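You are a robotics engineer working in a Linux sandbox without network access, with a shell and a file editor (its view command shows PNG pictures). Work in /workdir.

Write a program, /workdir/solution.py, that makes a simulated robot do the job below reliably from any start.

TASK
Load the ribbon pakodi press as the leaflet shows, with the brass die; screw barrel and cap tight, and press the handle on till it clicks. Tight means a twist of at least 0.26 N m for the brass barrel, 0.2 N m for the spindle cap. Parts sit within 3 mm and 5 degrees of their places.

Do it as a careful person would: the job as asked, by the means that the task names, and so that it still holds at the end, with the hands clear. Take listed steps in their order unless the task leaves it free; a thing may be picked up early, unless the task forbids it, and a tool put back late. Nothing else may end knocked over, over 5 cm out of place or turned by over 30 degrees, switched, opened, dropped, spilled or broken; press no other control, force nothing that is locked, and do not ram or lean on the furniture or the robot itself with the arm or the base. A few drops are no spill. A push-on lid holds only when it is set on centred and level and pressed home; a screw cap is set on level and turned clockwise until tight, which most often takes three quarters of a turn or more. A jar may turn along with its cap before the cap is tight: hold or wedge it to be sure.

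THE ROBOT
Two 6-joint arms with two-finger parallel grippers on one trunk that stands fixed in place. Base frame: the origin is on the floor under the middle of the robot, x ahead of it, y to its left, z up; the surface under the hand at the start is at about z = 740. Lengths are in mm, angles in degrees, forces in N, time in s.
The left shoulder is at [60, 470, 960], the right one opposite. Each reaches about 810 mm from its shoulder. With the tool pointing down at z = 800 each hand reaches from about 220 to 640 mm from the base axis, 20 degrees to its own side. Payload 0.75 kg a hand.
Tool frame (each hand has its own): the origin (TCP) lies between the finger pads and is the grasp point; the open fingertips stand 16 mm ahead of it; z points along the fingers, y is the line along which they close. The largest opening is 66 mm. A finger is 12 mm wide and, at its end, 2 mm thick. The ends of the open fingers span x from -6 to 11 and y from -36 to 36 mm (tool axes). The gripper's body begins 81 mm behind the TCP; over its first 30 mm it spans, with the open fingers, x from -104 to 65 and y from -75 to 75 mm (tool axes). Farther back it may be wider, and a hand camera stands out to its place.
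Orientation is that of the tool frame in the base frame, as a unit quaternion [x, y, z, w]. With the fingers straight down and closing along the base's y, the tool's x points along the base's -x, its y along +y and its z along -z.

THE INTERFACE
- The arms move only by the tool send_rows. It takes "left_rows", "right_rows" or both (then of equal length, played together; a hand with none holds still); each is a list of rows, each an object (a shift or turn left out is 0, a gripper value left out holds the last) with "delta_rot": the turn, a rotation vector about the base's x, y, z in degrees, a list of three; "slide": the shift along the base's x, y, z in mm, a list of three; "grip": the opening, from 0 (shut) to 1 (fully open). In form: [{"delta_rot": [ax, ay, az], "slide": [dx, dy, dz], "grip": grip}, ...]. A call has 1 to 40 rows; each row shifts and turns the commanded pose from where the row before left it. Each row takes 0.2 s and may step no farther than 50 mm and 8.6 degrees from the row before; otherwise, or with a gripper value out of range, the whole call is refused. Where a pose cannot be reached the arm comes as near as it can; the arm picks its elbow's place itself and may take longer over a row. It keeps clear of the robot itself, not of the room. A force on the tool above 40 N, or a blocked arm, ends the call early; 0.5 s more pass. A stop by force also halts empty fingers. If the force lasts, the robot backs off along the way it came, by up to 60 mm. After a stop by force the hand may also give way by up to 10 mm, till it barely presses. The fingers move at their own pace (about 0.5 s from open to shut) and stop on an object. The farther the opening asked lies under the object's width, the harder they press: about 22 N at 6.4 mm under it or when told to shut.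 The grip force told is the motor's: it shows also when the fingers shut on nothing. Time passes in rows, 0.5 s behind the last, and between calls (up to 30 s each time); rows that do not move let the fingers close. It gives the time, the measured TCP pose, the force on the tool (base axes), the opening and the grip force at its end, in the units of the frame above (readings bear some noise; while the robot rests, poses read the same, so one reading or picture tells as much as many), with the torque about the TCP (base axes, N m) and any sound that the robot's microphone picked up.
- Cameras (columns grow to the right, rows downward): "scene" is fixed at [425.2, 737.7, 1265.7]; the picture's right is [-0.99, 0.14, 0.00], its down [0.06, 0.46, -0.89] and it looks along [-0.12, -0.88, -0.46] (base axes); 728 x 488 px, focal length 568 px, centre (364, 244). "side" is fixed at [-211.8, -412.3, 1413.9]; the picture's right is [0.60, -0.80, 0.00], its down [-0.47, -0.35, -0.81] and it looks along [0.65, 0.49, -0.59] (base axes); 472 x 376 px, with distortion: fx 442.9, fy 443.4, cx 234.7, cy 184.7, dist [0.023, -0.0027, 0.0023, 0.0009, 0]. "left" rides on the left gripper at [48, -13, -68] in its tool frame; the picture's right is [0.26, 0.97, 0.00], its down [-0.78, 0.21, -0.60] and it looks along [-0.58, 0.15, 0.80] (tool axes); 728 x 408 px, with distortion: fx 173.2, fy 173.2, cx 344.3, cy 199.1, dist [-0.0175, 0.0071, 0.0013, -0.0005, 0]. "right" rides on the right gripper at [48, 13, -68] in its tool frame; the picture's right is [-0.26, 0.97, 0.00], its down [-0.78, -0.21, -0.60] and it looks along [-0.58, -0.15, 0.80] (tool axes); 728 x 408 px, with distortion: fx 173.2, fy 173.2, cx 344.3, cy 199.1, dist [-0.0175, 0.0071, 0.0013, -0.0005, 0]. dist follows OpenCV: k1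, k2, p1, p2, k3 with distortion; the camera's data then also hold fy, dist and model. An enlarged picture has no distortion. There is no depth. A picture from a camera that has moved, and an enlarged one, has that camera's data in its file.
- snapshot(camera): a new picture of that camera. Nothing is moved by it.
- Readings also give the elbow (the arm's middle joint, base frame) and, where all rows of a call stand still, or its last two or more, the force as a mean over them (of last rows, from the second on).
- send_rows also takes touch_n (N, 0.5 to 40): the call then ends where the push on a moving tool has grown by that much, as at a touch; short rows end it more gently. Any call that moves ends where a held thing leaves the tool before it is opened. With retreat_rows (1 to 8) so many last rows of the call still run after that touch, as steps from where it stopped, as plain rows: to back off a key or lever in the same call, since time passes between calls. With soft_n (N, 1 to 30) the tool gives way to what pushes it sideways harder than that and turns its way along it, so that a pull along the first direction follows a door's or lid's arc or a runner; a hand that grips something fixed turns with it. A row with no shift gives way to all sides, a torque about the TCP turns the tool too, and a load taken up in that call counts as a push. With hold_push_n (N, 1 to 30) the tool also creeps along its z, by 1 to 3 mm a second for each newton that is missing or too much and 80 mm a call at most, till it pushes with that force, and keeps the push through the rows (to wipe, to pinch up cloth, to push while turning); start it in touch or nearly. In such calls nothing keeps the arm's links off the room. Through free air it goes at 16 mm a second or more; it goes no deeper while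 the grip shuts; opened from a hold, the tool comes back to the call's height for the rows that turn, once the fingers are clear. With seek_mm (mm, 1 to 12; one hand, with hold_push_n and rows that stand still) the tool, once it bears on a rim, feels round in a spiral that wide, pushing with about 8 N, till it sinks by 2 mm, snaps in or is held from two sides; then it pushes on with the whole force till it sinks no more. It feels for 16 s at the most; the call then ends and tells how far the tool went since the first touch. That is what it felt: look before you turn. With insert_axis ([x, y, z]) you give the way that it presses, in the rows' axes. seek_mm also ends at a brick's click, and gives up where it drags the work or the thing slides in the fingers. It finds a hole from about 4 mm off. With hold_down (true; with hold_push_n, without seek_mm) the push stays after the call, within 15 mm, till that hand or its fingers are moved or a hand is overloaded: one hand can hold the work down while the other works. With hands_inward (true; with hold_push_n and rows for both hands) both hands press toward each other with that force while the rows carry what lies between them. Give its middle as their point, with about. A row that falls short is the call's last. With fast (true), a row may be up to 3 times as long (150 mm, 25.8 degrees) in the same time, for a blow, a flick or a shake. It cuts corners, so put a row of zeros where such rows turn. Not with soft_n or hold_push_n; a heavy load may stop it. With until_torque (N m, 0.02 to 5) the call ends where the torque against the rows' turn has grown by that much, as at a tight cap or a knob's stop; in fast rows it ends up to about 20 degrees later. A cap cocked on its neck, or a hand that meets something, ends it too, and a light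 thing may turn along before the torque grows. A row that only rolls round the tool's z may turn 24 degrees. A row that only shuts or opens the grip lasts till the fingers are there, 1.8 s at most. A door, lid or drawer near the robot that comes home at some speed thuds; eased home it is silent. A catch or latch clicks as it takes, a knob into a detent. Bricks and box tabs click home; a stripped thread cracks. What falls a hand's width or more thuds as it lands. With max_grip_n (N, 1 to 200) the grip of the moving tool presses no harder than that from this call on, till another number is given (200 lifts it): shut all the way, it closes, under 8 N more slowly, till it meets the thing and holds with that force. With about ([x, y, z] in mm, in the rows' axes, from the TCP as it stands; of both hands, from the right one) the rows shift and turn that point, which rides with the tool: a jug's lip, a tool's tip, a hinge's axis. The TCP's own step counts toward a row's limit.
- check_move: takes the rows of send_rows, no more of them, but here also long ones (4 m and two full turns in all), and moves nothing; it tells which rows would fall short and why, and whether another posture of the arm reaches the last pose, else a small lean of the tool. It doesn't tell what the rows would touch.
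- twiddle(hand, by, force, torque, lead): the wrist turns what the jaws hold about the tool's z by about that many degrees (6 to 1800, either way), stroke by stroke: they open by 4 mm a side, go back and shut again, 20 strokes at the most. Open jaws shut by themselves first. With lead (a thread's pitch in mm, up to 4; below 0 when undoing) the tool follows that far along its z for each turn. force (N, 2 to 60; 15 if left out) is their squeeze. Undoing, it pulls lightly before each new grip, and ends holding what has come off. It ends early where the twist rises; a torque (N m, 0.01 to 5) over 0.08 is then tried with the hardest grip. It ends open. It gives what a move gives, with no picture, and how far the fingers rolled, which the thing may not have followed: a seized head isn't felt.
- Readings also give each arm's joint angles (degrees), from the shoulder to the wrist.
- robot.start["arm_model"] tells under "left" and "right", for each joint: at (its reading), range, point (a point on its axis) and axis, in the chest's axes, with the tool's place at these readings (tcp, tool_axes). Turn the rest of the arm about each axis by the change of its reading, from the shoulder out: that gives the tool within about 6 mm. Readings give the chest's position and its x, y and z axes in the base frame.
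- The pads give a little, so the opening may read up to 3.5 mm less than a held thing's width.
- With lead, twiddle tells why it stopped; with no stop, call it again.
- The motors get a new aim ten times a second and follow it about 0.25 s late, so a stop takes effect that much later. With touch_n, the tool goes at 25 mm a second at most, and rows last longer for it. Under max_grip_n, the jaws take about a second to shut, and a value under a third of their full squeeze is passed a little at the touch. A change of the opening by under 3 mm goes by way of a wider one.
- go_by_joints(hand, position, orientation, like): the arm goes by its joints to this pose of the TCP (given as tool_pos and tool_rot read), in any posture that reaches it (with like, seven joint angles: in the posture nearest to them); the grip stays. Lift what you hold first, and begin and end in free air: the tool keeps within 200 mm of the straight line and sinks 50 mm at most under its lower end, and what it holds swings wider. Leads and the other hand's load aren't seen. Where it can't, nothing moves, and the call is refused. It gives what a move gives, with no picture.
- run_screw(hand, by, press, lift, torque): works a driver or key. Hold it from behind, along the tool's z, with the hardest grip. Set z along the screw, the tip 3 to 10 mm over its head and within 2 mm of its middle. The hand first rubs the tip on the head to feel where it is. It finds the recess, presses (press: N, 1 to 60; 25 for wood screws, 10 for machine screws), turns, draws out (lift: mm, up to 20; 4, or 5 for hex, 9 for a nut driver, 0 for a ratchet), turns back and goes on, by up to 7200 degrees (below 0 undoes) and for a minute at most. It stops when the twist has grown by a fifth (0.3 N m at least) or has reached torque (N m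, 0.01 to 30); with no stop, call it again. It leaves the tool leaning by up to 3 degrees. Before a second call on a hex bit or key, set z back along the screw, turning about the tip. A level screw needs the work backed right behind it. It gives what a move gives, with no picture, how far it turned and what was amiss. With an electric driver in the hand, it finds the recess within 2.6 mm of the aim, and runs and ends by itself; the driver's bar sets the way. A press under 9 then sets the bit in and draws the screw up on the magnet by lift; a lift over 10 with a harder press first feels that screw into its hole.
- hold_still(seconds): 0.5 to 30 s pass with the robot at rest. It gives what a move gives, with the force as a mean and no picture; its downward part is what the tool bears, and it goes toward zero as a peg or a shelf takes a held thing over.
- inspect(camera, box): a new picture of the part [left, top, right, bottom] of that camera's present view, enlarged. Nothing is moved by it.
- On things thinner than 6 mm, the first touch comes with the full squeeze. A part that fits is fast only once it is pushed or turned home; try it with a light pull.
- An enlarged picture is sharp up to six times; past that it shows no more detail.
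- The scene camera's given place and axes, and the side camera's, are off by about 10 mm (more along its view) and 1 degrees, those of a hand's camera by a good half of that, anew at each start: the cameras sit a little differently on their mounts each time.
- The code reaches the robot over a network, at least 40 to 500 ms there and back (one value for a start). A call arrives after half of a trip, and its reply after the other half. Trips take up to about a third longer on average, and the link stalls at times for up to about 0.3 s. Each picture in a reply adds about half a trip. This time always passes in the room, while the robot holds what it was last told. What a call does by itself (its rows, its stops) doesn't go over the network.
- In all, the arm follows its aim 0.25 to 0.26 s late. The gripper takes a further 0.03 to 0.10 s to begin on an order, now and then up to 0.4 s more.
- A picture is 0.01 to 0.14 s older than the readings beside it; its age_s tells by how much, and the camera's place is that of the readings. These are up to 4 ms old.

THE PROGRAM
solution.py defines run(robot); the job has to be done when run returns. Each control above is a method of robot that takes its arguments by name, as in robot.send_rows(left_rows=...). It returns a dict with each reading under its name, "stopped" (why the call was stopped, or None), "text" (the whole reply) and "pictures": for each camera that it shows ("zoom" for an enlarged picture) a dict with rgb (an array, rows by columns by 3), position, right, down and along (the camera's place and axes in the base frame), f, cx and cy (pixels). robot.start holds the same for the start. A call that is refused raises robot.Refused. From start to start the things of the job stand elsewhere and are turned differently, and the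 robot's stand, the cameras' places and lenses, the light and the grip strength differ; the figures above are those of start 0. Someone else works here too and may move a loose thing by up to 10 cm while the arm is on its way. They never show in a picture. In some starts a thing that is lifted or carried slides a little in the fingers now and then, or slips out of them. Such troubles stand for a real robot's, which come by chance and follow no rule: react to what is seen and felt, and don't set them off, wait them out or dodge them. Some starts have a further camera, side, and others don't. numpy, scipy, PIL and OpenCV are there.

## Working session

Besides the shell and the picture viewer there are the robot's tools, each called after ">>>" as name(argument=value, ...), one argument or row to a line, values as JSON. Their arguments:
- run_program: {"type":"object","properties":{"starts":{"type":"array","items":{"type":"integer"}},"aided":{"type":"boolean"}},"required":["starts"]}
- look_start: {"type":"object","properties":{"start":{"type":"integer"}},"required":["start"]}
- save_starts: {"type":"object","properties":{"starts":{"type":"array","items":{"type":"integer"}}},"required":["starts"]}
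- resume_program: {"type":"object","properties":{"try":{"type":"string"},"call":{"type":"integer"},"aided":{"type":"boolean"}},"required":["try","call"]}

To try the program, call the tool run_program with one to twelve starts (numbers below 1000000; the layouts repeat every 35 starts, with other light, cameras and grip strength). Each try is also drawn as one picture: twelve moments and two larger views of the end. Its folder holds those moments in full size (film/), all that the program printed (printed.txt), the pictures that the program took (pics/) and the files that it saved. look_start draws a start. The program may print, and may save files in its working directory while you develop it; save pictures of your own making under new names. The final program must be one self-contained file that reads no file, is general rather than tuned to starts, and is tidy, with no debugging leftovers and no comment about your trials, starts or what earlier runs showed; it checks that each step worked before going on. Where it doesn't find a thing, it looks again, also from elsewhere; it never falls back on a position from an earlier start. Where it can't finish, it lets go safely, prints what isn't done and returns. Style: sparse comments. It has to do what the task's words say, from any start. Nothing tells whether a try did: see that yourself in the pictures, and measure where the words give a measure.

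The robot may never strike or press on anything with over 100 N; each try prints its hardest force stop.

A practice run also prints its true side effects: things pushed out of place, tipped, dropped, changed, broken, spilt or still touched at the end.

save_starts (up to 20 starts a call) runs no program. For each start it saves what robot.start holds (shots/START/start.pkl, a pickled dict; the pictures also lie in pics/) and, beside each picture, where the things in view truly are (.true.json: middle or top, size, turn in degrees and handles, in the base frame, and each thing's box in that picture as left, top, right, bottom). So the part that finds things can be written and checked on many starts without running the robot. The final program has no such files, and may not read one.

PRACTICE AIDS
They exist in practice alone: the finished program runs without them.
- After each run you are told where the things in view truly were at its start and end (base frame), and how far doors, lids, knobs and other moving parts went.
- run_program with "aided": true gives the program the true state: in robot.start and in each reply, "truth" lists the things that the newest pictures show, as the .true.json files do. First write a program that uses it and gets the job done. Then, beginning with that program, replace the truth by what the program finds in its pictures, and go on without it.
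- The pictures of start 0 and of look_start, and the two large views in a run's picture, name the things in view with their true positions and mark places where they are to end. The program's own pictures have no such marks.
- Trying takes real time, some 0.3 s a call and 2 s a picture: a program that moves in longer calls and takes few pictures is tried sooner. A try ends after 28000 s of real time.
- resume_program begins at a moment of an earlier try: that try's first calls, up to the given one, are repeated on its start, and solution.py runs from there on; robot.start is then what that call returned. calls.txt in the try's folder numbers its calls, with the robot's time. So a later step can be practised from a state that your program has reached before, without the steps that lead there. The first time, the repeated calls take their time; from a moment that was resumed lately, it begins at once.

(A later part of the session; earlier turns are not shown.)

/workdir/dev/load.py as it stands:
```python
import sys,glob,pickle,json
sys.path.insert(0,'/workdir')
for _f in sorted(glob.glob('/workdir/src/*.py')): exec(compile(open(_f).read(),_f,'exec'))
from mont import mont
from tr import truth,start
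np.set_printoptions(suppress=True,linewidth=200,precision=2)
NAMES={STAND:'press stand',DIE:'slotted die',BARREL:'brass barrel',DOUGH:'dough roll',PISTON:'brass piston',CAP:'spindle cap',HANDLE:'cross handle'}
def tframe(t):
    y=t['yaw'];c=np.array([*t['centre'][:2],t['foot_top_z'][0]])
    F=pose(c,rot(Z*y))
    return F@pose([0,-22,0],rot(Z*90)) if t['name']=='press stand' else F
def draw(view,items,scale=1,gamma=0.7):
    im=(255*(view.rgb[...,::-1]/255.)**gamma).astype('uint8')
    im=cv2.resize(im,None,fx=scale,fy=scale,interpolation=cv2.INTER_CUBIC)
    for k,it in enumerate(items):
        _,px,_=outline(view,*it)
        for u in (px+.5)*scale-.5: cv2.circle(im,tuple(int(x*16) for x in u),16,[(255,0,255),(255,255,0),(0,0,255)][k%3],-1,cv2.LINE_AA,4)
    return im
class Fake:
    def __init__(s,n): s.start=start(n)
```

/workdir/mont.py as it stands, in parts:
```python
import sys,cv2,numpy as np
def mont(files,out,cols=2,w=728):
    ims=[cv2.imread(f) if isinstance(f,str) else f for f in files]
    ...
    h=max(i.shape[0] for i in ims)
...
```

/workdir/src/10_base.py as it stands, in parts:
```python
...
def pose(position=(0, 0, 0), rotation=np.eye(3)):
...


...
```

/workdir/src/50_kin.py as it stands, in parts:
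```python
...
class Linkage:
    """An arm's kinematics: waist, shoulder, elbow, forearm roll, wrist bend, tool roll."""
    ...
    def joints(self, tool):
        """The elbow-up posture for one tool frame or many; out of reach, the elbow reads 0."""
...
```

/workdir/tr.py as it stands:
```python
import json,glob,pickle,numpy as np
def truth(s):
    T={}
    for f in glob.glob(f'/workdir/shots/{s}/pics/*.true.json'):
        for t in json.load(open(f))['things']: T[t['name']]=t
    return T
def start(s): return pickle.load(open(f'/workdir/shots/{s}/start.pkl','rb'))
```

View /tmp/a.png

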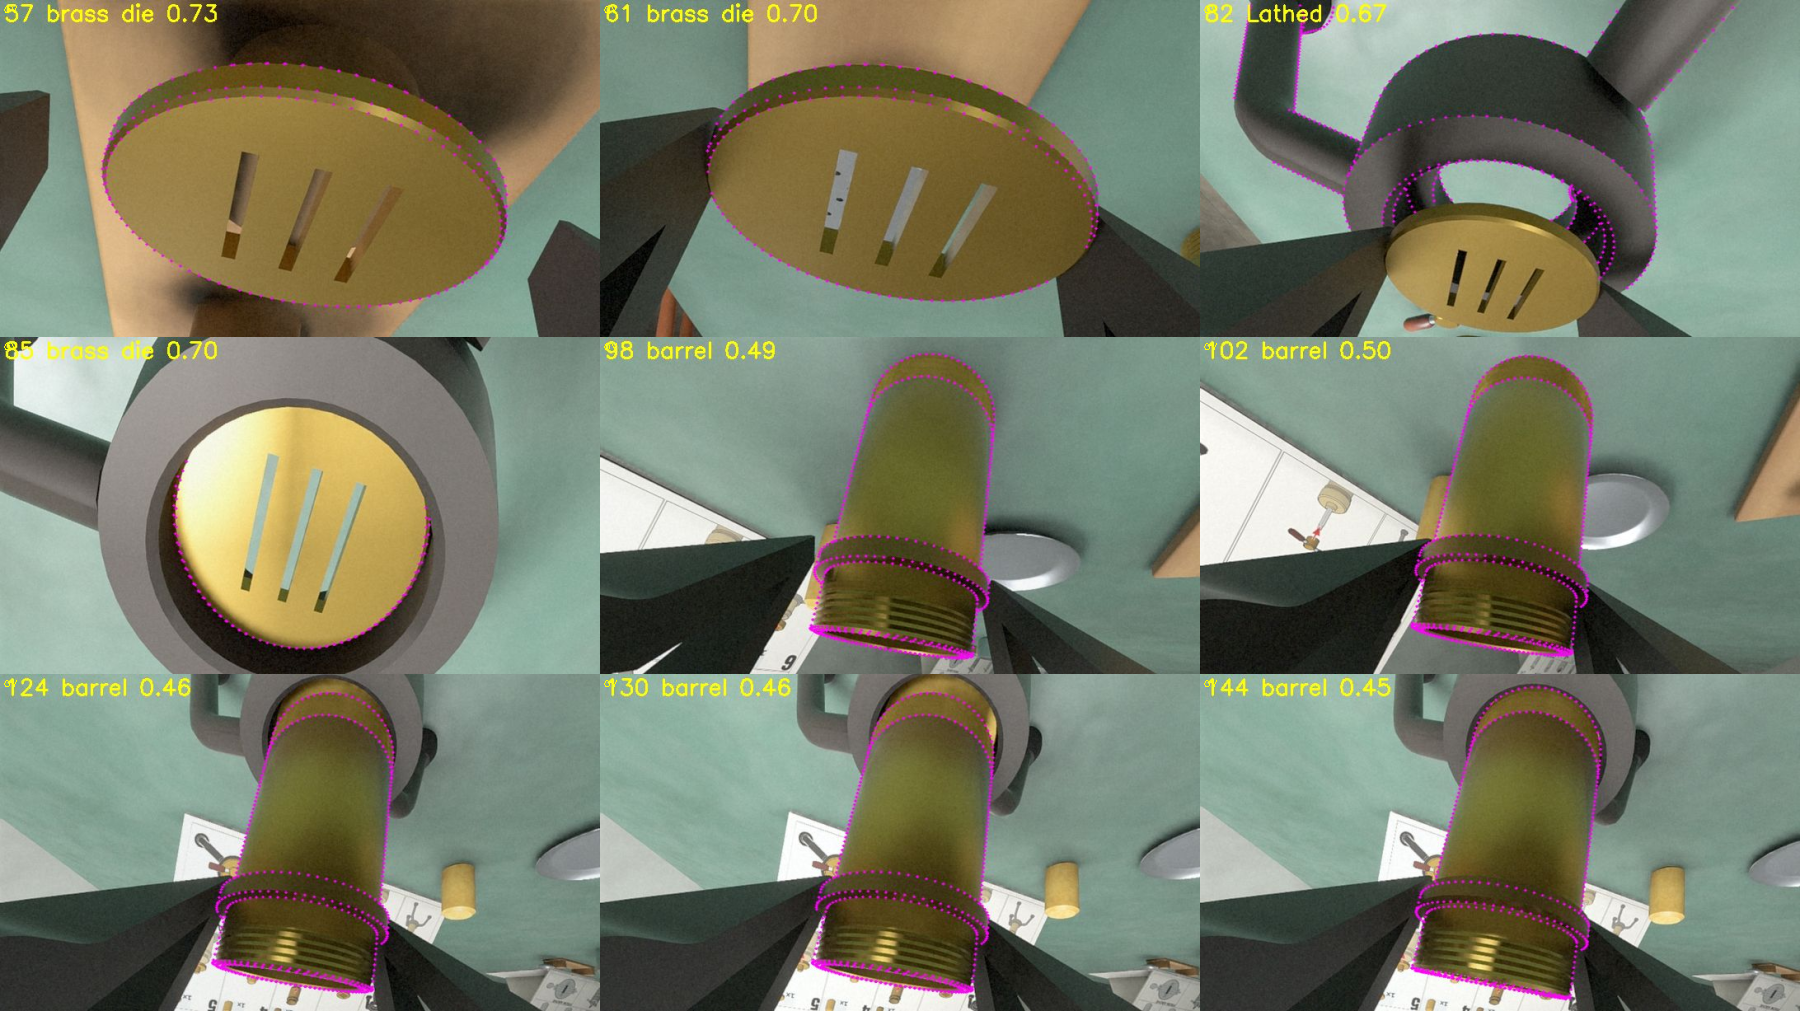

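```bash
cd /workdir && grep -h "REL" runs/009_start13/log.txt runs/009_start0/log.txt | sed "s/{'name.*centre//; s/'size[^y]*//" | cut -c1-130; grep -v "TEXT None | [a-z]* joints allow[^/]*$" runs/009_start0/log.txt | grep -B6 -A3 TEXT | cut -c1-260; grep -v TEXT runs/009_start13/log.txt | tail -16 | cut -c1-200
cat > dev/track.py <<'E'
from load import *
def canon(r,h):
    q=np.delete(r[h+'_joint angles'],2);s=-1 if h=='left' else 1
    return q*[s,1,1,s,1,-s]+[0,11.2,-11.2,0,0,0]
def table(d,h,s):
    C=pickle.load(open(d+'/log.pkl','rb'))['calls'];S=start(s);K=Linkage(S,h)
    tf=lambda r:pose(r[h+'_tool_pos'],Rotation.from_quat(r[h+'_tool_rot']).as_matrix())
    cmd=tf(S);out=[]
    for n,name,k,r in C:
        if h+'_rows' not in k: continue
        path=[cmd]
        for row in k[h+'_rows']:
            cmd=pose(cmd[:3,3]+row.get('slide',0),rot(row.get('delta_rot',[0,0,0]))@cmd[:3,:3]);path.append(cmd)
        out.append((n,np.array(path),tf(r),canon(r,h),r))
        if r['stopped']: break
    return K,out
if __name__=='__main__':
    K,T=table('/workdir/runs/009_start13','left',13)
    for n,path,m,q,r in T:
        if 60<n<83 or 108<n<136 or 148<n<157: print(n,K.joints(path[-1])-q,q,K.joints(m)-q)
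E
python3 dev/track.py
```

```text
151 REL 0 [-0.36  0.33 97.72] stand yaw -60.309432383436864 ': [416.0, 50.0, 883.0], yaw': -6.0, 'tilt': 0, 'foot_top_z': [838.0, 
170 REL 90 [-0.22  0.73 96.91] stand yaw -62.46468013102649 ': [422.0, 53.0, 883.0], yaw': -93.0, 'tilt': 0, 'foot_top_z': [838.0,
187 REL 180 [ 0.37 12.08 96.26] stand yaw -60.976907640132985 ': [429.0, 56.0, 882.0], yaw': 176.0, 'tilt': 0, 'foot_top_z': [837.
204 REL 270 [ 1.95 13.25 95.49] stand yaw -60.49130807138596 ': [429.0, 56.0, 882.0], yaw': 84.0, 'tilt': 0, 'foot_top_z': [837.0,
220 REL 360 [ 4.01 20.31 96.73] stand yaw -60.218885910724275 ': [439.0, 60.0, 881.0], yaw': 1.0, 'tilt': 0, 'foot_top_z': [836.0,
236 REL 450 [ 3.79 30.95 96.51] stand yaw -60.241633482044385 ': [444.0, 62.0, 881.0], yaw': -89.0, 'tilt': 0, 'foot_top_z': [836.
255 REL 540 [ 5.09 30.56 94.58] stand yaw -60.22574976541558 ': [444.0, 61.0, 880.0], yaw': -179.0, 'tilt': 0, 'foot_top_z': [835.
271 REL 630 [ 5.86 31.35 94.42] stand yaw -60.26960824954276 ': [445.0, 61.0, 880.0], yaw': 87.0, 'tilt': 0, 'foot_top_z': [835.0,
287 REL 720 [ 5.71 31.64 93.86] stand yaw -60.2861031370012 ': [445.0, 61.0, 879.0], yaw': -5.0, 'tilt': 0, 'foot_top_z': [834.0, 
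303 REL 810 [ 6.52 31.3  91.7 ] stand yaw -60.27699573604837 ': [444.0, 61.0, 879.0], yaw': -95.0, 'tilt': 0, 'foot_top_z': [834.0
321 REL 900 [ 4.4  30.24 92.3 ] stand yaw -60.0818508177743 ': [445.0, 61.0, 878.0], yaw': 175.0, 'tilt': 0, 'foot_top_z': [833.0,
181 REL 0 [-0.62 -0.02 96.88] stand yaw 175.87448999599695 ': [478.0, -58.0, 883.0], yaw': 63.0, 'tilt': 0, 'foot_top_z': [838.0, 
200 REL 90 [-0.63  0.04 97.32] stand yaw 176.0222647635978 ': [478.0, -59.0, 882.0], yaw': -25.0, 'tilt': 0, 'foot_top_z': [837.0,
219 REL 180 [-0.44  0.08 96.94] stand yaw 172.1741699414695 ': [484.0, -57.0, 882.0], yaw': -99.0, 'tilt': 0, 'foot_top_z': [837.0
238 REL 270 [-9.27 -3.35 98.85] stand yaw 177.17315572586776 ': [491.0, -57.0, 882.0], yaw': -176.0, 'tilt': 0, 'foot_top_z': [837
257 REL 360 [-11.89  -6.77  93.98] stand yaw 177.24256477242432 ': [490.0, -47.0, 882.0], yaw': 157.0, 'tilt': 0, 'foot_top_z': [8
276 REL 450 [-3.   -8.36 98.03] stand yaw 177.1561311174813 ': [485.0, -43.0, 881.0], yaw': 78.0, 'tilt': 0, 'foot_top_z': [836.0,
295 REL 540 [ -2.46 -10.94  96.13] stand yaw 177.79826780922235 ': [482.0, -42.0, 881.0], yaw': -11.0, 'tilt': 0, 'foot_top_z': [8
314 REL 630 [ -0.48 -11.47  94.31] stand yaw 177.49337599967373 ': [480.0, -40.0, 880.0], yaw': -104.0, 'tilt': 0, 'foot_top_z': [
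331 REL 720 [ -0.12 -11.27  93.08] stand yaw 177.84249053827554 ': [480.0, -40.0, 880.0], yaw': 163.0, 'tilt': 0, 'foot_top_z': [8
350 REL 810 [ -3.33 -18.08  93.69] stand yaw 175.9613826962014 ': [483.0, -40.0, 879.0], yaw': 69.0, 'tilt': 0, 'foot_top_z': [834
365 REL 900 [ -6.95 -14.04  95.  ] stand yaw 176.66498417890966 ': [483.0, -40.0, 879.0], yaw': -22.0, 'tilt': 0, 'foot_top_z': [8
228 l t258 n2 p 487.3 -50.5 905.3 az -50.2 err 7.0 2.5 -0.0 / 0.1 0.8 -0.2 lag -0.88 -1.35 -0.08 1.56 -0.26 -1.58 F 2 -2 -0 M -0.03 -0.15 0.03 w 52.2 19.7 
229 l t259 n2 p 487.1 -50.5 905.3 az -61.0 err 6.8 2.5 -0.1 / 0.1 0.7 -1.0 lag -1.00 -0.45 -0.17 1.71 -0.80 -2.20 F -5 6 1 M 0.02 -0.29 0.07 w 52.1 20.3 
230 l t260 n2 p 486.8 -50.6 905.0 az -70.9 err 6.4 2.3 -0.3 / 0.1 0.7 -0.9 lag -0.91 -0.68 0.16 0.85 -1.06 -1.14 F -5 8 -1 M 0.02 -0.28 0.12 w 52.1 20.2 
231 l t261 n2 p 486.8 -50.7 905.1 az -81.1 err 6.3 2.2 -0.3 / 0.0 0.7 -1.1 lag -0.87 -1.10 0.92 0.38 -1.50 -0.52 F -6 6 -1 M 0.02 -0.32 0.11 w 52.1 20.1 
232 l t262 n2 p 486.3 -49.6 905.6 az -90.9 err 5.7 3.3 0.2 / -0.1 0.5 -0.9 lag -0.81 -1.03 0.83 0.16 -1.22 -0.02 F -6 5 0 M -0.01 -0.24 0.11 w 52.1 20.0 
233 l t263 n2 p 490.6 -48.6 928.3 az -100.1 err 9.9 4.3 22.9 / -2.4 -0.7 -0.2 lag -1.24 -1.33 4.95 0.90 -2.14 1.36 F 2 0 9 M 0.05 -0.06 -0.01 w 51.9 19.9 
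234 TEXT None | left hand out of reach, approached as far as the arm can: row 1 (row 1: the arm is stretched; short by 8.0 mm and 0.0 degrees) / left joints allow a turn about the tool's z of: [110.0, -230.0]
234 l t264 n2 p 486.6 -45.8 906.9 az -99.9 err 6.0 7.0 -6.5 / -0.4 1.5 0.2 lag -1.14 -0.60 -1.47 1.18 0.38 0.04 F -4 4 -0 M -0.09 0.23 0.07 w 51.7 19.1 
235 l t265 n2 p 482.8 -46.7 909.5 az -100.2 err -3.8 -0.8 2.6 / 0.9 0.1 -0.3 lag 0.43 -1.20 3.28 -1.01 -2.24 1.64 F -12 10 -6 M 0.00 0.33 0.04 w 65.8 0.4 {'max_grip_n': 200}
236 TEXT stopped in row 5 (left hand): the force on the tool passed its limit at 40 N (the readings are from after the stop); the commanded pose is now the measured one | left joints allow a turn about the tool's z of: [110.0, -230.0] / stops so far: 1, the ha
236 l t267 n15 p 478.3 -56.5 865.2 az -91.2 err -1.7 -3.2 -51.1 / 0.9 3.9 -81.2 lag -16.12 -4.62 -0.73 64.64 2.39 -114.19 F -1 2 2 M 0.04 -0.14 -0.03 w 65.9 0.3 
237 fit barrel 0.33 at 486.7 -53.1 839.2 d 6.1 0.3 2.1 tilt 0.3 0.3 yaw 0.4
238 fit stand 0.09 at 478.0 -56.9 740.3 d 4.0 -3.3 0.3 tilt -0.6 -0.5 yaw 177.2
238 REL 270 [-9.27 -3.35 98.85] stand yaw 177.17315572586776 {'name': 'brass barrel', 'centre': [491.0, -57.0, 882.0], 'size': [56.0, 56.0, 90.0], 'yaw': -176.0, 'tilt': 0, 'foot_top_z': [837.0, 927.0]}
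239 TEXT None | left joints allow a turn about the tool's z of: [230.0, -120.0] / stops so far: 1, the hardest at 40 N
239 l t271 n15 p 486.2 -52.4 909.9 az -9.3 err -0.3 1.0 -5.5 / 0.5 1.0 0.7 lag -0.13 -0.80 -0.20 0.49 -0.47 0.01 F -5 12 -2 M -0.18 0.01 -0.09 w 65.9 0.7 
240 TEXT None | left joints allow a turn about the tool's z of: [230.0, -120.0] / stops so far: 1, the hardest at 40 N
240 l t272 n2 p 486.4 -53.1 905.3 az -9.9 err -0.1 0.2 -10.1 / 0.8 -0.0 0.1 lag -0.01 -2.81 0.11 -0.13 -0.32 0.49 F 9 -13 -2 M 0.08 0.13 0.04 w 65.9 0.3 
241 TEXT None | left joints allow a turn about the tool's z of: [230.0, -120.0] / stops so far: 1, the hardest at 40 N
241 l t273 n2 p 487.7 -52.2 914.3 az -9.8 err 1.3 1.1 -1.2 / 0.1 0.2 0.2 lag -0.06 -3.09 0.07 -0.08 -0.55 0.47 F 2 -0 -5 M -0.14 -0.11 -0.05 w 65.9 1.1 
242 TEXT None | left joints allow a turn about the tool's z of: [230.0, -120.0] / stops so far: 1, the hardest at 40 N
242 l t274 n2 p 487.7 -52.2 916.2 az -9.8 err 1.3 1.1 0.7 / -0.1 0.1 0.2 lag -0.33 -2.99 0.46 0.09 -0.60 0.40 F 8 -11 -2 M 0.05 0.08 0.06 w 65.9 0.8 
243 TEXT None | left joints allow a turn about the tool's z of: [230.0, -120.0] / stops so far: 1, the hardest at 40 N
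243 l t275 n2 p 490.1 -48.8 916.5 az -9.4 err 2.4 3.4 0.3 / 0.1 -0.0 0.4 lag -0.63 -2.60 -0.22 -0.06 -0.47 0.63 F 9 -11 0 M -0.04 0.13 0.02 w 54.3 22.5 {'max_grip_n': 200}
244 TEXT None | left joints allow a turn about the tool's z of: [220.0, -120.0] / stops so far: 1, the hardest at 40 N
244 l t276 n2 p 491.6 -48.6 916.0 az -19.2 err 5.1 4.7 8.6 / -0.1 -0.6 0.8 lag -0.65 -2.28 0.50 -0.55 -1.07 0.78 F 5 -5 1 M 0.13 0.05 0.05 w 54.0 20.9 
245 TEXT None | left joints allow a turn about the tool's z of: [210.0, -140.0] / stops so far: 1, the hardest at 40 N
245 l t277 n2 p 491.0 -49.5 915.8 az -29.7 err 4.4 3.7 8.3 / -0.2 -0.7 0.3 lag -0.64 -2.14 0.16 -0.41 -0.55 0.40 F 8 -7 0 M 0.21 -0.02 0.02 w 53.8 21.1 
246 TEXT None | left joints allow a turn about the tool's z of: [190.0, -150.0] / stops so far: 1, the hardest at 40 N
246 l t278 n2 p 490.0 -50.0 915.8 az -39.6 err 3.4 3.1 8.4 / -0.7 -1.0 0.4 lag -0.52 -1.85 -0.54 -0.79 0.31 1.06 F 12 -12 0 M 0.08 -0.06 0.04 w 53.8 20.9 
247 TEXT None | left joints allow a turn about the tool's z of: [170.0, -170.0] / stops so far: 1, the hardest at 40 N
247 l t279 n2 p 489.3 -50.3 916.0 az -49.3 err 2.6 2.7 8.5 / -0.7 -0.7 0.7 lag -0.41 -1.87 -0.38 -0.78 0.09 1.45 F 13 -13 -0 M 0.04 -0.01 0.06 w 53.8 20.8 
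248 TEXT None | left joints allow a turn about the tool's z of: [150.0, -190.0] / stops so far: 1, the hardest at 40 N
248 l t280 n2 p 488.4 -48.7 915.7 az -59.1 err 1.7 4.3 8.2 / -0.9 -0.7 0.9 lag -0.46 -0.15 -2.13 -0.14 1.16 0.95 F -1 3 -0 M -0.14 -0.08 0.05 w 53.8 20.8 
249 TEXT None | left joints allow a turn about the tool's z of: [140.0, -210.0] / stops so far: 1, the hardest at 40 N
249 l t281 n2 p 487.8 -48.9 915.6 az -69.2 err 1.0 4.0 8.2 / -0.4 -0.7 0.8 lag -0.36 -0.22 -1.79 -0.38 0.52 0.88 F -6 7 -0 M -0.05 -0.07 0.09 w 53.8 20.4 
250 TEXT None | left joints allow a turn about the tool's z of: [120.0, -220.0] / stops so far: 1, the hardest at 40 N
250 l t282 n2 p 487.1 -49.8 915.7 az -79.3 err 0.2 3.2 8.2 / -0.0 -0.8 0.7 lag -0.20 -0.15 -1.78 -0.71 0.42 0.93 F -7 8 1 M 0.00 -0.05 0.09 w 53.5 20.2 
251 TEXT None | left joints allow a turn about the tool's z of: [110.0, -230.0] / stops so far: 1, the hardest at 40 N
251 l t283 n2 p 485.9 -50.7 916.0 az -89.8 err -1.0 2.2 8.5 / 0.0 -0.9 0.2 lag -0.12 0.14 -2.27 -0.47 0.46 0.22 F -9 9 -0 M 0.05 -0.21 0.11 w 53.3 19.9 
252 TEXT None | left joints allow a turn about the tool's z of: [110.0, -230.0] / stops so far: 1, the hardest at 40 N
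252 l t284 n2 p 489.7 -54.7 936.0 az -99.8 err 2.6 -1.7 28.5 / -2.6 -3.0 0.1 lag -0.24 3.85 -6.87 0.66 3.73 -2.46 F 1 -0 6 M -0.02 -0.25 0.05 w 53.2 19.4 
253 TEXT None | left joints allow a turn about the tool's z of: [110.0, -230.0] / stops so far: 1, the hardest at 40 N
253 l t285 n2 p 485.5 -50.1 917.5 az -99.4 err -1.5 2.9 2.1 / 0.7 -0.6 0.4 lag -0.15 -1.92 -1.28 -0.98 -0.15 0.64 F 4 -2 -6 M 0.19 0.15 -0.10 w 53.1 19.6 
254 TEXT None | left joints allow a turn about the tool's z of: [110.0, -230.0] / stops so far: 1, the hardest at 40 N
254 l t286 n2 p 482.7 -54.4 920.8 az -99.8 err -4.4 -1.4 5.3 / -0.2 -0.6 -0.0 lag 0.10 -2.47 0.05 -0.24 -0.29 0.69 F 4 -3 -4 M 0.14 0.01 -0.07 w 65.9 0.1 {'max_grip_n': 200}
255 TEXT None | left joints allow a turn about the tool's z of: [230.0, -120.0] / stops so far: 1, the hardest at 40 N
255 l t290 n15 p 486.7 -53.1 930.2 az -10.3 err 0.2 0.3 11.7 / -1.0 -0.6 -0.3 lag -0.40 -0.08 -1.59 -0.03 0.47 0.68 F -2 7 -0 M -0.05 0.04 -0.03 w 65.9 0.1 
256 fit barrel 0.47 at 487.3 -44.5 835.3 d 0.3 9.0 -3.8 tilt -0.1 0.0 yaw 0.4
257 fit stand 0.13 at 475.2 -48.4 741.2 d 1.2 5.1 1.2 tilt 1.4 -0.1 yaw 177.2
257 REL 360 [-11.89  -6.77  93.98] stand yaw 177.24256477242432 {'name': 'brass barrel', 'centre': [490.0, -47.0, 882.0], 'size': [56.0, 56.0, 90.0], 'yaw': 157.0, 'tilt': 0, 'foot_top_z': [837.0, 927.0]}
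258 TEXT None | left joints allow a turn about the tool's z of: [230.0, -110.0] / stops so far: 1, the hardest at 40 N
258 l t292 n2 p 484.7 -51.2 927.1 az -11.6 err -2.1 -6.9 15.5 / 0.1 -1.5 -1.6 lag 0.35 -1.04 0.91 -0.59 -0.41 -1.08 F 6 -9 8 M 0.33 -0.04 0.02 w 65.8 0.1 
259 TEXT None | left joints allow a turn about the tool's z of: [230.0, -110.0] / stops so far: 1, the hardest at 40 N
259 l t293 n2 p 484.5 -50.4 926.5 az -11.8 err -2.3 -6.0 14.9 / -0.8 -1.7 -1.8 lag 0.85 1.54 0.13 -1.47 0.98 -1.70 F 4 -7 18 M 0.64 -0.13 0.00 w 65.8 0.1 
260 TEXT None | left joints allow a turn about the tool's z of: [230.0, -110.0] / stops so far: 1, the hardest at 40 N
260 l t294 n2 p 485.2 -38.3 886.9 az -7.4 err -1.6 6.1 -24.7 / 0.3 2.4 2.6 lag 0.53 -0.14 -0.78 -0.49 0.40 0.65 F -1 -0 2 M -0.03 -0.08 -0.04 w 65.9 0.1 
261 TEXT None | left joints allow a turn about the tool's z of: [230.0, -110.0] / stops so far: 1, the hardest at 40 N
261 l t295 n3 p 484.7 -42.5 897.4 az -9.9 err -2.1 1.8 -14.3 / 0.8 1.4 0.1 lag 0.32 -2.10 -1.22 0.41 0.31 0.58 F 1 -2 -3 M -0.02 0.01 0.04 w 65.9 0.1 
262 TEXT None | left joints allow a turn about the tool's z of: [230.0, -110.0] / stops so far: 1, the hardest at 40 N
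262 l t297 n2 p 484.8 -43.1 898.4 az -10.0 err 0.0 -0.6 1.0 / 0.0 -0.2 -0.1 lag 0.39 -2.11 -1.10 0.22 0.31 0.57 F 5 -8 2 M 0.15 0.09 0.10 w 50.7 22.0 {'max_grip_n': 200}
263 TEXT None | left joints allow a turn about the tool's z of: [220.0, -120.0] / stops so far: 1, the hardest at 40 N
263 l t298 n2 p 485.1 -43.2 898.0 az -19.9 err -1.8 1.0 -5.6 / 1.0 0.2 0.1 lag 0.64 -2.60 -0.69 -0.03 -0.36 0.69 F 9 -13 -1 M 0.19 0.02 0.13 w 50.7 21.7 
264 TEXT None | left joints allow a turn about the tool's z of: [210.0, -140.0] / stops so far: 1, the hardest at 40 N
264 l t299 n2 p 485.3 -43.3 897.8 az -29.5 err -1.6 0.9 -5.9 / 1.0 0.3 0.5 lag 0.69 -2.75 -0.34 -0.20 -0.76 1.14 F 5 -7 0 M 0.15 -0.01 0.06 w 50.7 22.0 
265 TEXT None | left joints allow a turn about the tool's z of: [190.0, -150.0] / stops so far: 1, the hardest at 40 N
265 l t300 n2 p 485.6 -42.8 897.9 az -40.0 err -1.4 1.3 -5.7 / 1.3 0.2 0.0 lag 0.63 -2.65 -0.42 -0.35 -0.77 0.77 F 4 -7 -0 M 0.20 0.01 0.08 w 50.7 22.3 
266 TEXT None | left joints allow a turn about the tool's z of: [170.0, -170.0] / stops so far: 1, the hardest at 40 N
266 l t301 n2 p 485.9 -42.5 897.7 az -50.5 err -1.1 1.5 -5.9 / 1.5 0.2 -0.5 lag 0.54 -2.66 -0.35 -0.37 -0.83 0.33 F 5 -7 0 M 0.20 -0.07 0.04 w 50.7 22.2 
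267 TEXT None | left joints allow a turn about the tool's z of: [150.0, -190.0] / stops so far: 1, the hardest at 40 N
267 l t302 n2 p 485.2 -40.9 898.1 az -60.4 err -1.9 3.1 -5.5 / 1.7 0.1 -0.4 lag 0.57 -1.15 -1.36 -1.09 -0.58 0.99 F -7 7 -1 M 0.02 -0.30 0.10 w 50.7 21.8 
268 TEXT None | left joints allow a turn about the tool's z of: [130.0, -210.0] / stops so far: 1, the hardest at 40 N
268 l t303 n2 p 485.6 -41.0 898.2 az -70.9 err -1.5 2.9 -5.4 / 1.2 -0.4 -0.9 lag 0.45 -0.99 -1.85 -0.36 0.18 -0.19 F -7 7 -0 M 0.06 -0.34 0.06 w 50.7 22.0 
269 TEXT None | left joints allow a turn about the tool's z of: [120.0, -220.0] / stops so far: 1, the hardest at 40 N
269 l t304 n2 p 484.3 -41.5 897.7 az -81.0 err -2.9 2.5 -5.9 / 1.3 -0.4 -1.0 lag 0.59 -0.94 -1.95 -0.54 0.12 -0.09 F -9 8 -2 M 0.07 -0.35 0.12 w 50.7 21.9 
270 TEXT None | left joints allow a turn about the tool's z of: [110.0, -230.0] / stops so far: 1, the hardest at 40 N
270 l t305 n2 p 484.8 -41.1 897.6 az -91.0 err -2.5 2.8 -6.0 / 1.7 -0.5 -1.0 lag 0.66 -1.13 -1.38 -1.18 -0.38 0.30 F -10 8 -2 M 0.04 -0.32 0.08 w 50.7 21.5 
271 TEXT None | left joints allow a turn about the tool's z of: [110.0, -240.0] / stops so far: 1, the hardest at 40 N
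271 l t306 n2 p 486.8 -43.4 904.3 az -101.0 err -0.6 0.5 0.7 / 0.7 -1.2 -1.0 lag 0.65 -1.02 -0.67 -0.71 -0.16 -0.09 F -7 5 -0 M -0.03 -0.30 0.11 w 50.7 22.3 
272 TEXT None | left joints allow a turn about the tool's z of: [110.0, -240.0] / stops so far: 1, the hardest at 40 N
272 l t307 n2 p 483.0 -40.7 899.2 az -102.1 err -4.4 3.2 -12.4 / 2.1 0.0 -1.1 lag 0.75 -0.56 -3.60 -0.82 0.30 -0.57 F -9 7 -5 M -0.10 -0.12 0.00 w 50.7 21.7 
273 TEXT None | left joints allow a turn about the tool's z of: [110.0, -240.0] / stops so far: 1, the hardest at 40 N
273 l t308 n2 p 485.5 -42.1 902.5 az -101.4 err -2.0 1.8 -9.1 / 1.0 -0.0 -0.4 lag 0.56 0.08 -4.71 0.01 1.65 -0.80 F 9 -7 -0 M 0.11 0.12 -0.07 w 65.7 0.0 {'max_grip_n': 200}
274 TEXT None | left joints allow a turn about the tool's z of: [230.0, -110.0] / stops so far: 1, the hardest at 40 N
274 l t312 n15 p 483.9 -45.1 924.5 az -10.3 err -2.9 -0.8 9.8 / -0.4 -0.7 -0.3 lag 0.67 0.44 -2.44 -0.19 0.74 0.87 F -5 10 -0 M -0.16 -0.01 -0.07 w 65.7 0.1 
275 fit barrel 0.46 at 481.4 -40.0 834.7 d -6.0 4.5 -0.6 tilt 0.1 0.2 yaw 0.2
276 fit stand 0.17 at 478.4 -47.0 736.6 d 4.3 6.6 -3.4 tilt 0.7 -0.3 yaw 177.2
< truncated lines 110-230 >
...dest at 40 N
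338 l t380 n2 p 479.0 -38.1 915.7 az -30.1 err 3.1 -1.4 12.9 / -0.3 -1.1 -0.1 lag 0.74 -0.88 -0.22 -1.06 -0.50 0.95 F -1 -3 5 M 0.33 -0.02 0.09 w 54.5 21.4 
339 TEXT None | left joints allow a turn about the tool's z of: [190.0, -150.0] / stops so far: 1, the hardest at 40 N
339 l t381 n2 p 478.9 -38.2 915.3 az -39.9 err 3.0 -1.6 12.5 / -0.4 -0.8 0.1 lag 0.73 -0.94 -0.07 -0.95 -0.71 1.33 F 1 -0 6 M 0.30 0.12 0.11 w 54.3 21.4 
340 TEXT None | left joints allow a turn about the tool's z of: [170.0, -170.0] / stops so far: 1, the hardest at 40 N
340 l t382 n2 p 479.9 -36.9 914.8 az -50.2 err 3.9 -0.4 11.9 / -0.2 -0.7 -0.2 lag 0.50 -0.95 -0.05 -0.55 -0.87 0.67 F -0 0 2 M 0.31 0.06 0.03 w 54.5 21.1 
341 TEXT None | left joints allow a turn about the tool's z of: [150.0, -190.0] / stops so far: 1, the hardest at 40 N
341 l t383 n2 p 479.7 -37.2 914.7 az -60.0 err 3.7 -0.6 11.8 / -0.6 -0.8 -0.0 lag 0.54 0.25 -0.80 -0.76 -0.29 1.25 F -9 13 4 M 0.06 -0.05 0.07 w 54.3 21.6 
342 TEXT None | left joints allow a turn about the tool's z of: [130.0, -210.0] / stops so far: 1, the hardest at 40 N
342 l t384 n2 p 479.2 -37.3 914.6 az -70.1 err 3.1 -0.8 11.7 / -0.8 -0.7 -0.1 lag 0.54 0.28 -0.93 -0.52 -0.17 1.18 F -9 10 4 M 0.04 -0.09 0.07 w 54.3 21.5 
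343 TEXT None | left joints allow a turn about the tool's z of: [120.0, -230.0] / stops so far: 1, the hardest at 40 N
343 l t385 n2 p 479.3 -37.3 914.5 az -80.1 err 3.1 -0.8 11.6 / -0.8 -0.5 -0.1 lag 0.48 0.13 -0.67 -0.33 -0.45 1.20 F -10 11 5 M 0.09 -0.04 0.07 w 54.3 21.0 
344 TEXT None | left joints allow a turn about the tool's z of: [110.0, -230.0] / stops so far: 1, the hardest at 40 N
344 l t386 n2 p 479.1 -37.3 914.4 az -89.7 err 2.9 -0.9 11.6 / -0.9 -0.4 0.3 lag 0.53 0.16 -0.76 -0.35 -0.24 1.71 F -10 10 5 M 0.05 -0.02 0.07 w 54.3 21.7 
345 TEXT None | left joints allow a turn about the tool's z of: [100.0, -240.0] / stops so far: 1, the hardest at 40 N
345 l t387 n2 p 479.0 -37.5 914.5 az -99.6 err 2.6 -1.1 11.6 / -0.9 -0.3 0.4 lag 0.56 -0.03 -0.40 -0.32 -0.34 1.98 F -9 8 3 M 0.08 0.05 0.14 w 54.3 21.3 
346 TEXT None | left joints allow a turn about the tool's z of: [100.0, -240.0] / stops so far: 1, the hardest at 40 N
346 l t388 n2 p 478.9 -37.6 914.7 az -99.8 err 2.6 -1.2 3.8 / -0.7 -0.3 -0.1 lag 0.46 -1.80 -0.53 -0.10 -0.04 1.00 F 6 -5 -2 M -0.04 0.09 0.05 w 54.3 21.5 
347 TEXT None | left joints allow a turn about the tool's z of: [100.0, -240.0] / stops so far: 1, the hardest at 40 N
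347 l t390 n2 p 478.1 -38.5 913.7 az -100.2 err 1.8 -2.1 2.8 / -0.7 -0.7 -0.5 lag 0.61 -1.80 -0.66 -0.23 0.17 0.55 F 8 -6 -1 M -0.01 0.11 -0.02 w 65.9 0.1 {'max_grip_n': 200}
348 TEXT None | left joints allow a turn about the tool's z of: [230.0, -110.0] / stops so far: 1, the hardest at 40 N
348 l t393 n15 p 477.0 -39.0 919.1 az -10.3 err 1.3 -2.1 5.3 / -0.5 0.1 -0.3 lag 0.48 -0.36 -0.60 0.31 -0.02 0.29 F -5 9 -0 M -0.10 -0.03 -0.14 w 65.9 0.0 
349 fit barrel 0.47 at 479.7 -36.3 833.8 d 3.5 0.7 -0.7 tilt -0.1 -0.7 yaw 0.0
350 fit stand 0.10 at 475.8 -54.5 740.2 d 1.7 -0.9 0.2 tilt -0.3 -0.4 yaw 176.0
350 REL 810 [ -3.33 -18.08  93.69] stand yaw 175.9613826962014 {'name': 'brass barrel', 'centre': [483.0, -40.0, 879.0], 'size': [56.0, 56.0, 90.0], 'yaw': 69.0, 'tilt': 0, 'foot_top_z': [834.0, 924.0]}
351 TEXT None | left joints allow a turn about the tool's z of: [230.0, -110.0] / stops so far: 1, the hardest at 40 N
351 l t395 n2 p 478.3 -36.2 910.2 az -9.8 err -0.0 -0.1 0.1 / -0.1 -0.3 0.2 lag 0.66 -0.27 -0.45 -0.13 0.15 0.87 F 0 -1 2 M 0.09 0.11 0.07 w 65.9 0.0 
352 TEXT None | left joints allow a turn about the tool's z of: [230.0, -110.0] / stops so far: 1, the hardest at 40 N
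352 l t396 n2 p 478.2 -36.3 910.1 az -9.9 err -0.1 -0.1 -0.1 / 0.0 -0.0 -0.1 lag 0.67 -0.24 -0.55 -0.17 0.25 0.81 F -0 -0 2 M 0.08 0.10 0.10 w 54.3 22.1 {'max_grip_n': 200}
353 TEXT None | left joints allow a turn about the tool's z of: [220.0, -120.0] / stops so far: 1, the hardest at 40 N
353 l t397 n2 p 478.3 -36.4 909.8 az -19.5 err -0.0 -0.4 7.7 / 0.0 -0.3 0.5 lag 0.85 -1.13 0.52 -0.33 -1.17 1.02 F 0 -3 6 M 0.14 -0.01 0.09 w 54.3 22.1 
354 TEXT None | left joints allow a turn about the tool's z of: [210.0, -130.0] / stops so far: 1, the hardest at 40 N
354 l t398 n2 p 478.4 -36.2 909.9 az -29.4 err -0.0 -0.2 7.8 / -0.2 -0.6 0.6 lag 0.93 -0.84 -0.17 -1.24 -0.56 2.07 F 1 -5 5 M 0.09 0.00 0.11 w 54.3 21.9 
355 TEXT None | left joints allow a turn about the tool's z of: [190.0, -150.0] / stops so far: 1, the hardest at 40 N
355 l t399 n2 p 478.8 -36.1 909.7 az -39.7 err 0.4 -0.2 7.6 / -0.2 -0.4 0.3 lag 0.76 -0.84 -0.10 -0.68 -0.47 1.40 F 0 -1 5 M 0.20 0.11 0.06 w 54.3 22.2 
356 TEXT None | left joints allow a turn about the tool's z of: [170.0, -170.0] / stops so far: 1, the hardest at 40 N
356 l t400 n2 p 479.4 -35.9 909.8 az -49.9 err 0.9 -0.1 7.7 / 0.0 -0.3 0.1 lag 0.67 -0.93 0.22 -0.57 -0.81 1.15 F -0 -0 5 M 0.23 0.12 0.04 w 54.3 21.9 
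357 TEXT None | left joints allow a turn about the tool's z of: [150.0, -190.0] / stops so far: 1, the hardest at 40 N
357 l t401 n2 p 478.8 -35.7 909.5 az -60.2 err 0.2 0.1 7.4 / -0.3 -0.4 -0.2 lag 0.62 0.42 -0.90 -0.13 0.01 0.70 F -8 9 5 M 0.01 -0.15 0.06 w 54.3 21.6 
358 TEXT None | left joints allow a turn about the tool's z of: [130.0, -210.0] / stops so far: 1, the hardest at 40 N
358 l t402 n2 p 478.9 -35.7 909.0 az -70.1 err 0.2 0.0 6.9 / -0.4 -0.5 -0.1 lag 0.63 0.44 -1.11 -0.04 0.31 0.60 F -9 8 4 M 0.05 -0.11 0.07 w 54.3 22.7 
359 TEXT None | left joints allow a turn about the tool's z of: [120.0, -220.0] / stops so far: 1, the hardest at 40 N
359 l t403 n2 p 479.2 -35.8 909.3 az -80.3 err 0.5 -0.1 7.2 / -0.1 -0.3 -0.3 lag 0.62 0.11 -0.24 -0.54 -0.61 1.16 F -9 10 6 M -0.06 -0.13 0.13 w 54.3 21.8 
360 TEXT None | left joints allow a turn about the tool's z of: [110.0, -230.0] / stops so far: 1, the hardest at 40 N
360 l t404 n2 p 479.3 -35.8 909.4 az -90.0 err 0.4 -0.2 7.3 / -0.3 -0.2 -0.0 lag 0.62 0.18 -0.46 -0.31 -0.29 1.22 F -9 8 4 M -0.04 -0.05 0.09 w 54.3 21.9 
361 TEXT None | left joints allow a turn about the tool's z of: [100.0, -240.0] / stops so far: 1, the hardest at 40 N
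361 l t405 n2 p 479.5 -36.1 909.1 az -99.7 err 0.5 -0.4 7.0 / -0.3 -0.0 0.3 lag 0.62 0.07 -0.35 -0.16 -0.20 1.51 F -10 9 5 M 0.01 -0.04 0.08 w 54.3 22.6 
362 TEXT None | left joints allow a turn about the tool's z of: [100.0, -240.0] / stops so far: 1, the hardest at 40 N
362 l t406 n2 p 479.0 -35.0 910.0 az -100.6 err 0.0 0.7 -0.1 / 0.6 -0.3 -0.8 lag 0.59 -2.02 0.63 -0.82 -1.06 0.85 F -11 8 -9 M -0.21 -0.21 0.16 w 54.3 22.2 
363 TEXT None | left joints allow a turn about the tool's z of: [100.0, -240.0] / stops so far: 1, the hardest at 40 N
363 l t407 n2 p 479.4 -36.9 911.2 az -100.1 err 0.5 -1.2 1.1 / 0.1 -0.3 -0.3 lag 0.64 -1.94 0.48 -0.46 -0.44 1.08 F 9 -6 0 M 0.12 0.04 -0.09 w 65.9 0.1 {'max_grip_n': 200}
364 fit barrel 0.48 at 479.5 -37.4 833.6 d 0.6 -1.2 -0.3 tilt -0.4 0.1 yaw 0.0
365 fit stand 0.12 at 471.3 -51.2 738.6 d -2.8 2.4 -1.4 tilt -0.1 0.3 yaw 176.7
365 REL 900 [ -6.95 -14.04  95.  ] stand yaw 176.66498417890966 {'name': 'brass barrel', 'centre': [483.0, -40.0, 879.0], 'size': [56.0, 56.0, 90.0], 'yaw': -22.0, 'tilt': 0, 'foot_top_z': [834.0, 924.0]}
366 TEXT None | left joints allow a turn about the tool's z of: [180.0, -170.0] / stops so far: 1, the hardest at 40 N
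366 l t413 n22 p 385.4 429.3 1076.5 az -0.4 err -4.5 -0.8 6.5 / -0.7 -0.5 -0.4 lag 0.49 -0.20 -0.50 0.54 -0.34 0.32 F 6 -1 1 M -0.06 -0.16 0.01 w 65.9 0.1 
367 TEXT None | left joints allow a turn about the tool's z of: [180.0, -160.0] / stops so far: 1, the hardest at 40 N
367 l t414 n2 p 388.7 429.2 1069.4 az 0.2 err -1.2 -0.9 -0.6 / 0.2 0.2 0.2 lag 0.68 0.97 -1.13 0.35 -0.48 0.77 F -2 0 1 M 0.02 0.12 0.01 w 65.9 0.0 
367 cpu 10
310 l t348 n2 p 441.9 61.9 908.8 az 29.8 err 0.2 0.1 6.3 / -0.4 -0.6 -0.2 lag 0.23 -0.28 -1.12 -0.61 -0.35 -0.31 F -2 -2 6 M 0.14 0.07 0.09 w 54.3 31.7 
311 l t349 n2 p 442.2 61.9 908.8 az 20.7 err 0.5 -0.0 6.3 / -0.3 -0.5 0.7 lag 0.33 -0.80 -0.13 -0.40 -1.32 -0.04 F -2 -2 5 M 0.26 0.04 0.15 w 54.3 32.4 
312 l t350 n2 p 442.1 62.3 908.8 az 10.2 err 0.4 0.3 6.3 / -0.6 -0.5 0.2 lag 0.29 -0.39 -0.86 -0.54 -0.57 0.02 F -3 -2 5 M 0.36 0.14 0.17 w 54.3 32.3 
313 l t351 n2 p 442.6 62.2 908.9 az 0.4 err 1.0 0.1 6.4 / -0.6 -0.6 0.4 lag 0.29 -0.53 -0.62 -0.62 -0.78 0.17 F -1 -0 5 M 0.26 0.03 0.12 w 54.3 32.8 
314 l t352 n2 p 443.5 62.0 908.8 az -9.6 err 1.8 -0.2 6.3 / -0.8 -0.6 0.4 lag 0.17 -0.54 -0.65 -0.72 -0.43 0.29 F -1 -1 4 M 0.30 0.04 0.13 w 54.3 32.0 
315 l t353 n2 p 443.4 62.2 909.1 az -19.4 err 1.7 -0.1 6.6 / -1.1 -0.5 0.6 lag 0.18 -0.45 -0.80 -1.02 -0.25 0.94 F -1 -2 3 M 0.23 -0.02 0.13 w 54.3 31.8 
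316 l t354 n2 p 443.9 62.4 909.0 az -29.1 err 2.1 -0.0 6.5 / -1.4 -0.3 0.9 lag 0.08 -0.47 -0.79 -0.90 -0.06 1.18 F 0 -1 1 M 0.18 -0.07 0.11 w 54.3 31.9 
317 l t356 n2 p 443.7 62.3 908.5 az -39.7 err 1.9 -0.2 6.0 / -1.0 -0.1 0.3 lag -0.01 -0.57 -0.63 0.63 -0.22 -0.87 F -1 -1 2 M 0.17 0.11 0.01 w 54.3 32.9 
318 l t356 n2 p 441.8 63.0 908.1 az -39.6 err 0.0 0.6 -2.4 / -0.4 0.3 0.1 lag -0.02 -1.22 -1.45 0.46 0.14 -0.90 F 2 -2 -7 M -0.13 -0.15 -0.10 w 54.3 32.5 
319 l t357 n2 p 442.2 62.3 909.5 az -39.6 err 0.4 -0.1 -1.0 / -0.5 0.2 0.0 lag -0.02 -1.18 -1.28 0.65 0.08 -1.08 F 1 -0 -3 M 0.16 0.11 0.10 w 66.0 0.2 {'max_grip_n': 200}
320 fit barrel 0.44 at 442.1 62.6 833.8 d -0.1 0.5 -0.5 tilt -0.1 -0.0 yaw 0.0
321 fit stand 0.01 at 413.8 51.1 741.5 d 0.3 -0.9 0.7 tilt -0.2 -0.1 yaw -60.1
321 REL 900 [ 4.4  30.24 92.3 ] stand yaw -60.0818508177743 {'name': 'brass barrel', 'centre': [445.0, 61.0, 878.0], 'size': [56.0, 56.0, 90.0], 'yaw': 175.0, 'tilt': 0, 'foot_top_z': [833.0, 923.0]}
322 l t362 n19 p 395.4 430.8 1077.1 az 0.8 err 5.3 0.9 7.1 / -0.8 -1.9 0.8 lag -0.31 -0.82 0.34 0.23 0.18 -0.21 F 6 -2 2 M 0.05 -0.15 -0.01 w 66.0 0.1 
323 l t363 n2 p 389.1 430.3 1070.7 az -0.1 err -1.0 0.4 0.9 / -0.3 0.1 -0.1 lag -0.65 0.45 0.32 0.60 0.01 -0.58 F 0 0 1 M -0.08 -0.08 0.01 w 66.0 0.1 
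323 cpu 9
62 [ -0.21  -0.01  -0.6    0.36  -0.96 151.89] [-40.6  43.8  70.  -32.9  53.8 -76.1] [ -0.01  -0.02  -0.04  -0.14   0.02 152.21]
63 [ -0.28  -0.34  -0.05   0.62  -1.83 153.08] [-40.2  45.   69.7 -33.   53.1 -76.6] [ -0.03  -0.07   0.14  -0.01  -0.07 153.18]
68 [ -0.41  -0.2    0.43   0.24  -1.55 156.72] [-40.2  45.9  70.4 -33.6  50.5 -78.5] [ -0.06  -0.     0.     0.    -0.08 156.95]
69 [ -0.41  -0.13   0.15   0.41  -1.   156.53] [-40.2  45.9  71.3 -34.1  50.3 -78.5] [  0.03   0.05  -0.01  -0.1    0.08 157.02]
70 [ -0.49  -0.21  -0.56   0.73  -0.98 156.13] [-40.2  46.   71.3 -34.1  50.6 -78.3] [ -0.    -0.08   0.12  -0.13  -0.12 156.63]
71 [ -0.45  -0.17  -0.66   0.63  -0.96 156.12] [-40.3  46.   71.  -33.7  50.8 -78.3] [ -0.03  -0.05   0.03  -0.11  -0.06 156.61]
74 [ -0.26  -0.08  -0.56   0.26  -1.02 156.37] [-40.3  46.   70.8 -33.6  50.9 -78.3] [ -0.03   0.05  -0.15  -0.09   0.11 156.57]
75 [ -0.16  -0.36   0.16  -0.06  -1.1  156.61] [-40.3  46.   70.8 -33.6  50.7 -78.3] [ -0.06  -0.02  -0.01  -0.01  -0.06 156.6 ]
76 [ -0.23  -0.04  -0.     0.42  -1.1  157.1 ] [-40.1  46.   71.1 -34.5  50.9 -78.6] [ -0.03   0.07  -0.02  -0.06  -0.   157.3 ]
77 [ -0.44  -0.8   -0.49   0.63  -1.07 156.84] [-40.1  46.1  71.  -34.1  50.7 -78.6] [ -0.02  -0.    -0.04  -0.05   0.17 157.23]
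80 [ -0.44  -1.24  -0.55   0.66  -1.13 156.59] [-40.2  46.   71.  -34.   50.7 -78.5] [ -0.04   0.07  -0.04  -0.04   0.   157.06]
109 [  -0.02    0.28   -1.06    0.07    0.31 -172.5 ] [-62.3  42.3  69.   42.9  58.7  86.3] [  -0.02   -0.      0.05    0.05   -0.11 -172.66]
110 [   0.02    0.24   -1.78   -0.15    0.7  -172.42] [-62.4  42.5  68.9  42.7  58.7  86.3] [   0.02   -0.04    0.08    0.05    0.04 -172.73]
111 [   0.02    0.18   -1.79   -0.12    0.59 -172.33] [-62.4  42.5  68.6  42.5  59.   86.3] [   0.03   -0.03    0.06    0.12   -0.08 -172.73]
114 [   0.16    0.26   -1.23    0.06    0.44 -172.41] [-62.4  42.5  68.6  42.4  59.   86.3] [   0.06    0.03   -0.07   -0.11    0.02 -172.59]
115 [   0.17   -0.3    -0.98    0.41    0.15 -172.57] [-62.4  42.5  68.6  42.4  59.1  86.3] [   0.02    0.03    0.02    0.12   -0.03 -172.76]
116 [   0.22   -0.82   -1.13   -0.07    0.22 -172.75] [-62.4  42.5  68.9  43.   58.8  86.5] [   0.01    0.      0.12    0.21   -0.15 -173.24]
117 [   0.28   -0.92   -1.51   -0.11    0.36 -172.13] [-62.4  42.5  68.6  42.4  58.9  86.2] [   0.02   -0.02    0.12    0.07   -0.04 -172.48]
120 [   0.27   -0.97   -0.91    0.16    0.18 -172.24] [-62.3  42.5  68.6  42.3  58.9  86.2] [   0.04   -0.      0.02    0.14   -0.02 -172.43]
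121 [   0.13   -1.05   -0.65    0.31    0.03 -172.33] [-62.3  42.5  68.6  42.3  58.9  86.2] [   0.02    0.09   -0.13    0.13    0.19 -172.47]
122 [   0.12   -1.21   -0.44    0.46   -0.12 -172.38] [-62.3  42.5  68.8  42.3  58.7  86.2] [   0.05   -0.05   -0.      0.05   -0.06 -172.38]
123 [   0.07   -1.24   -0.95    0.1     0.33 -172.83] [-62.3  42.5  69.4  42.9  58.4  86.5] [   0.03   -0.09    0.17    0.2    -0.22 -173.12]
126 [   0.06   -1.21   -1.32   -0.24    0.2  -172.02] [-62.3  42.4  68.8  42.7  58.8  86.2] [  -0.01   -0.01    0.16    0.13   -0.16 -172.6 ]
127 [   0.2    -1.26   -1.09   -0.14    0.36 -171.7 ] [-62.3  42.4  69.1  42.4  58.4  86.1] [  -0.01    0.01   -0.05    0.04    0.04 -172.28]
128 [   0.23   -1.32   -1.24    0.1     0.03 -171.39] [-62.3  42.4  69.1  42.4  58.8  85.8] [   0.03    0.03   -0.1     0.07    0.03 -171.69]
129 [   0.14   -1.41   -0.96   -0.15    0.09 -172.03] [-62.3  42.4  69.   42.8  58.3  86.1] [   0.05   -0.03    0.06    0.03   -0.09 -172.25]
132 [   0.24   -1.45   -0.88   -0.4     0.05 -171.9 ] [-62.3  42.3  69.1  42.8  58.3  86.1] [   0.04    0.05   -0.05    0.02   -0.02 -172.35]
133 [   0.27   -1.57   -0.89   -0.18    0.33 -171.53] [-62.3  42.3  69.3  42.4  57.9  85.9] [   0.05    0.03   -0.01    0.07    0.06 -171.9 ]
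134 [   0.18   -1.67   -1.37   -0.05    0.5  -171.77] [-62.2  42.3  69.3  42.5  58.   86. ] [  -0.07   -0.02   -0.02    0.08    0.11 -172.  ]
135 [   0.22   -1.63   -1.41   -0.1     0.56 -171.85] [-62.2  42.2  69.3  42.6  58.   86. ] [  -0.04    0.04   -0.     -0.04    0.04 -172.09]
149 [   0.22    0.11   -1.01   -0.41    0.2  -214.48] [-62.2  67.5  22.7  37.2 102.5 107.2] [  -0.02   -0.05    0.13    0.1    -0.02 -214.45]
152 [   0.18    0.54   -2.08   -0.63    0.72 -215.96] [-62.2  67.6  24.6  37.2 101.3 108.2] [  -0.02    0.03   -0.02    0.07    0.05 -216.43]
153 [   0.12   -0.     -0.98   -0.62   -0.01 -214.5 ] [-62.2  68.5  21.7  37.  102.6 107.3] [  -0.03   -0.13    0.25    0.04   -0.1  -214.7 ]
154 [   0.18   -1.49   -0.98   -0.52    0.19 -214.79] [-62.2  68.5  23.4  37.  101.7 107.2] [   0.01   -0.07    0.12   -0.05   -0.01 -214.51]
155 [   0.08   -1.63   -1.22   -0.49    0.22 -215.81] [-62.2  68.2  22.9  37.1 101.9 107.8] [  -0.02   -0.17    0.45   -0.04   -0.18 -215.69]
156 [   0.08   -1.63   -1.22   -0.39    0.22 -215.81] [-62.2  68.2  22.9  37.  101.9 107.8] [  -0.07   -0.22    0.5     0.15   -0.26 -215.77]
```

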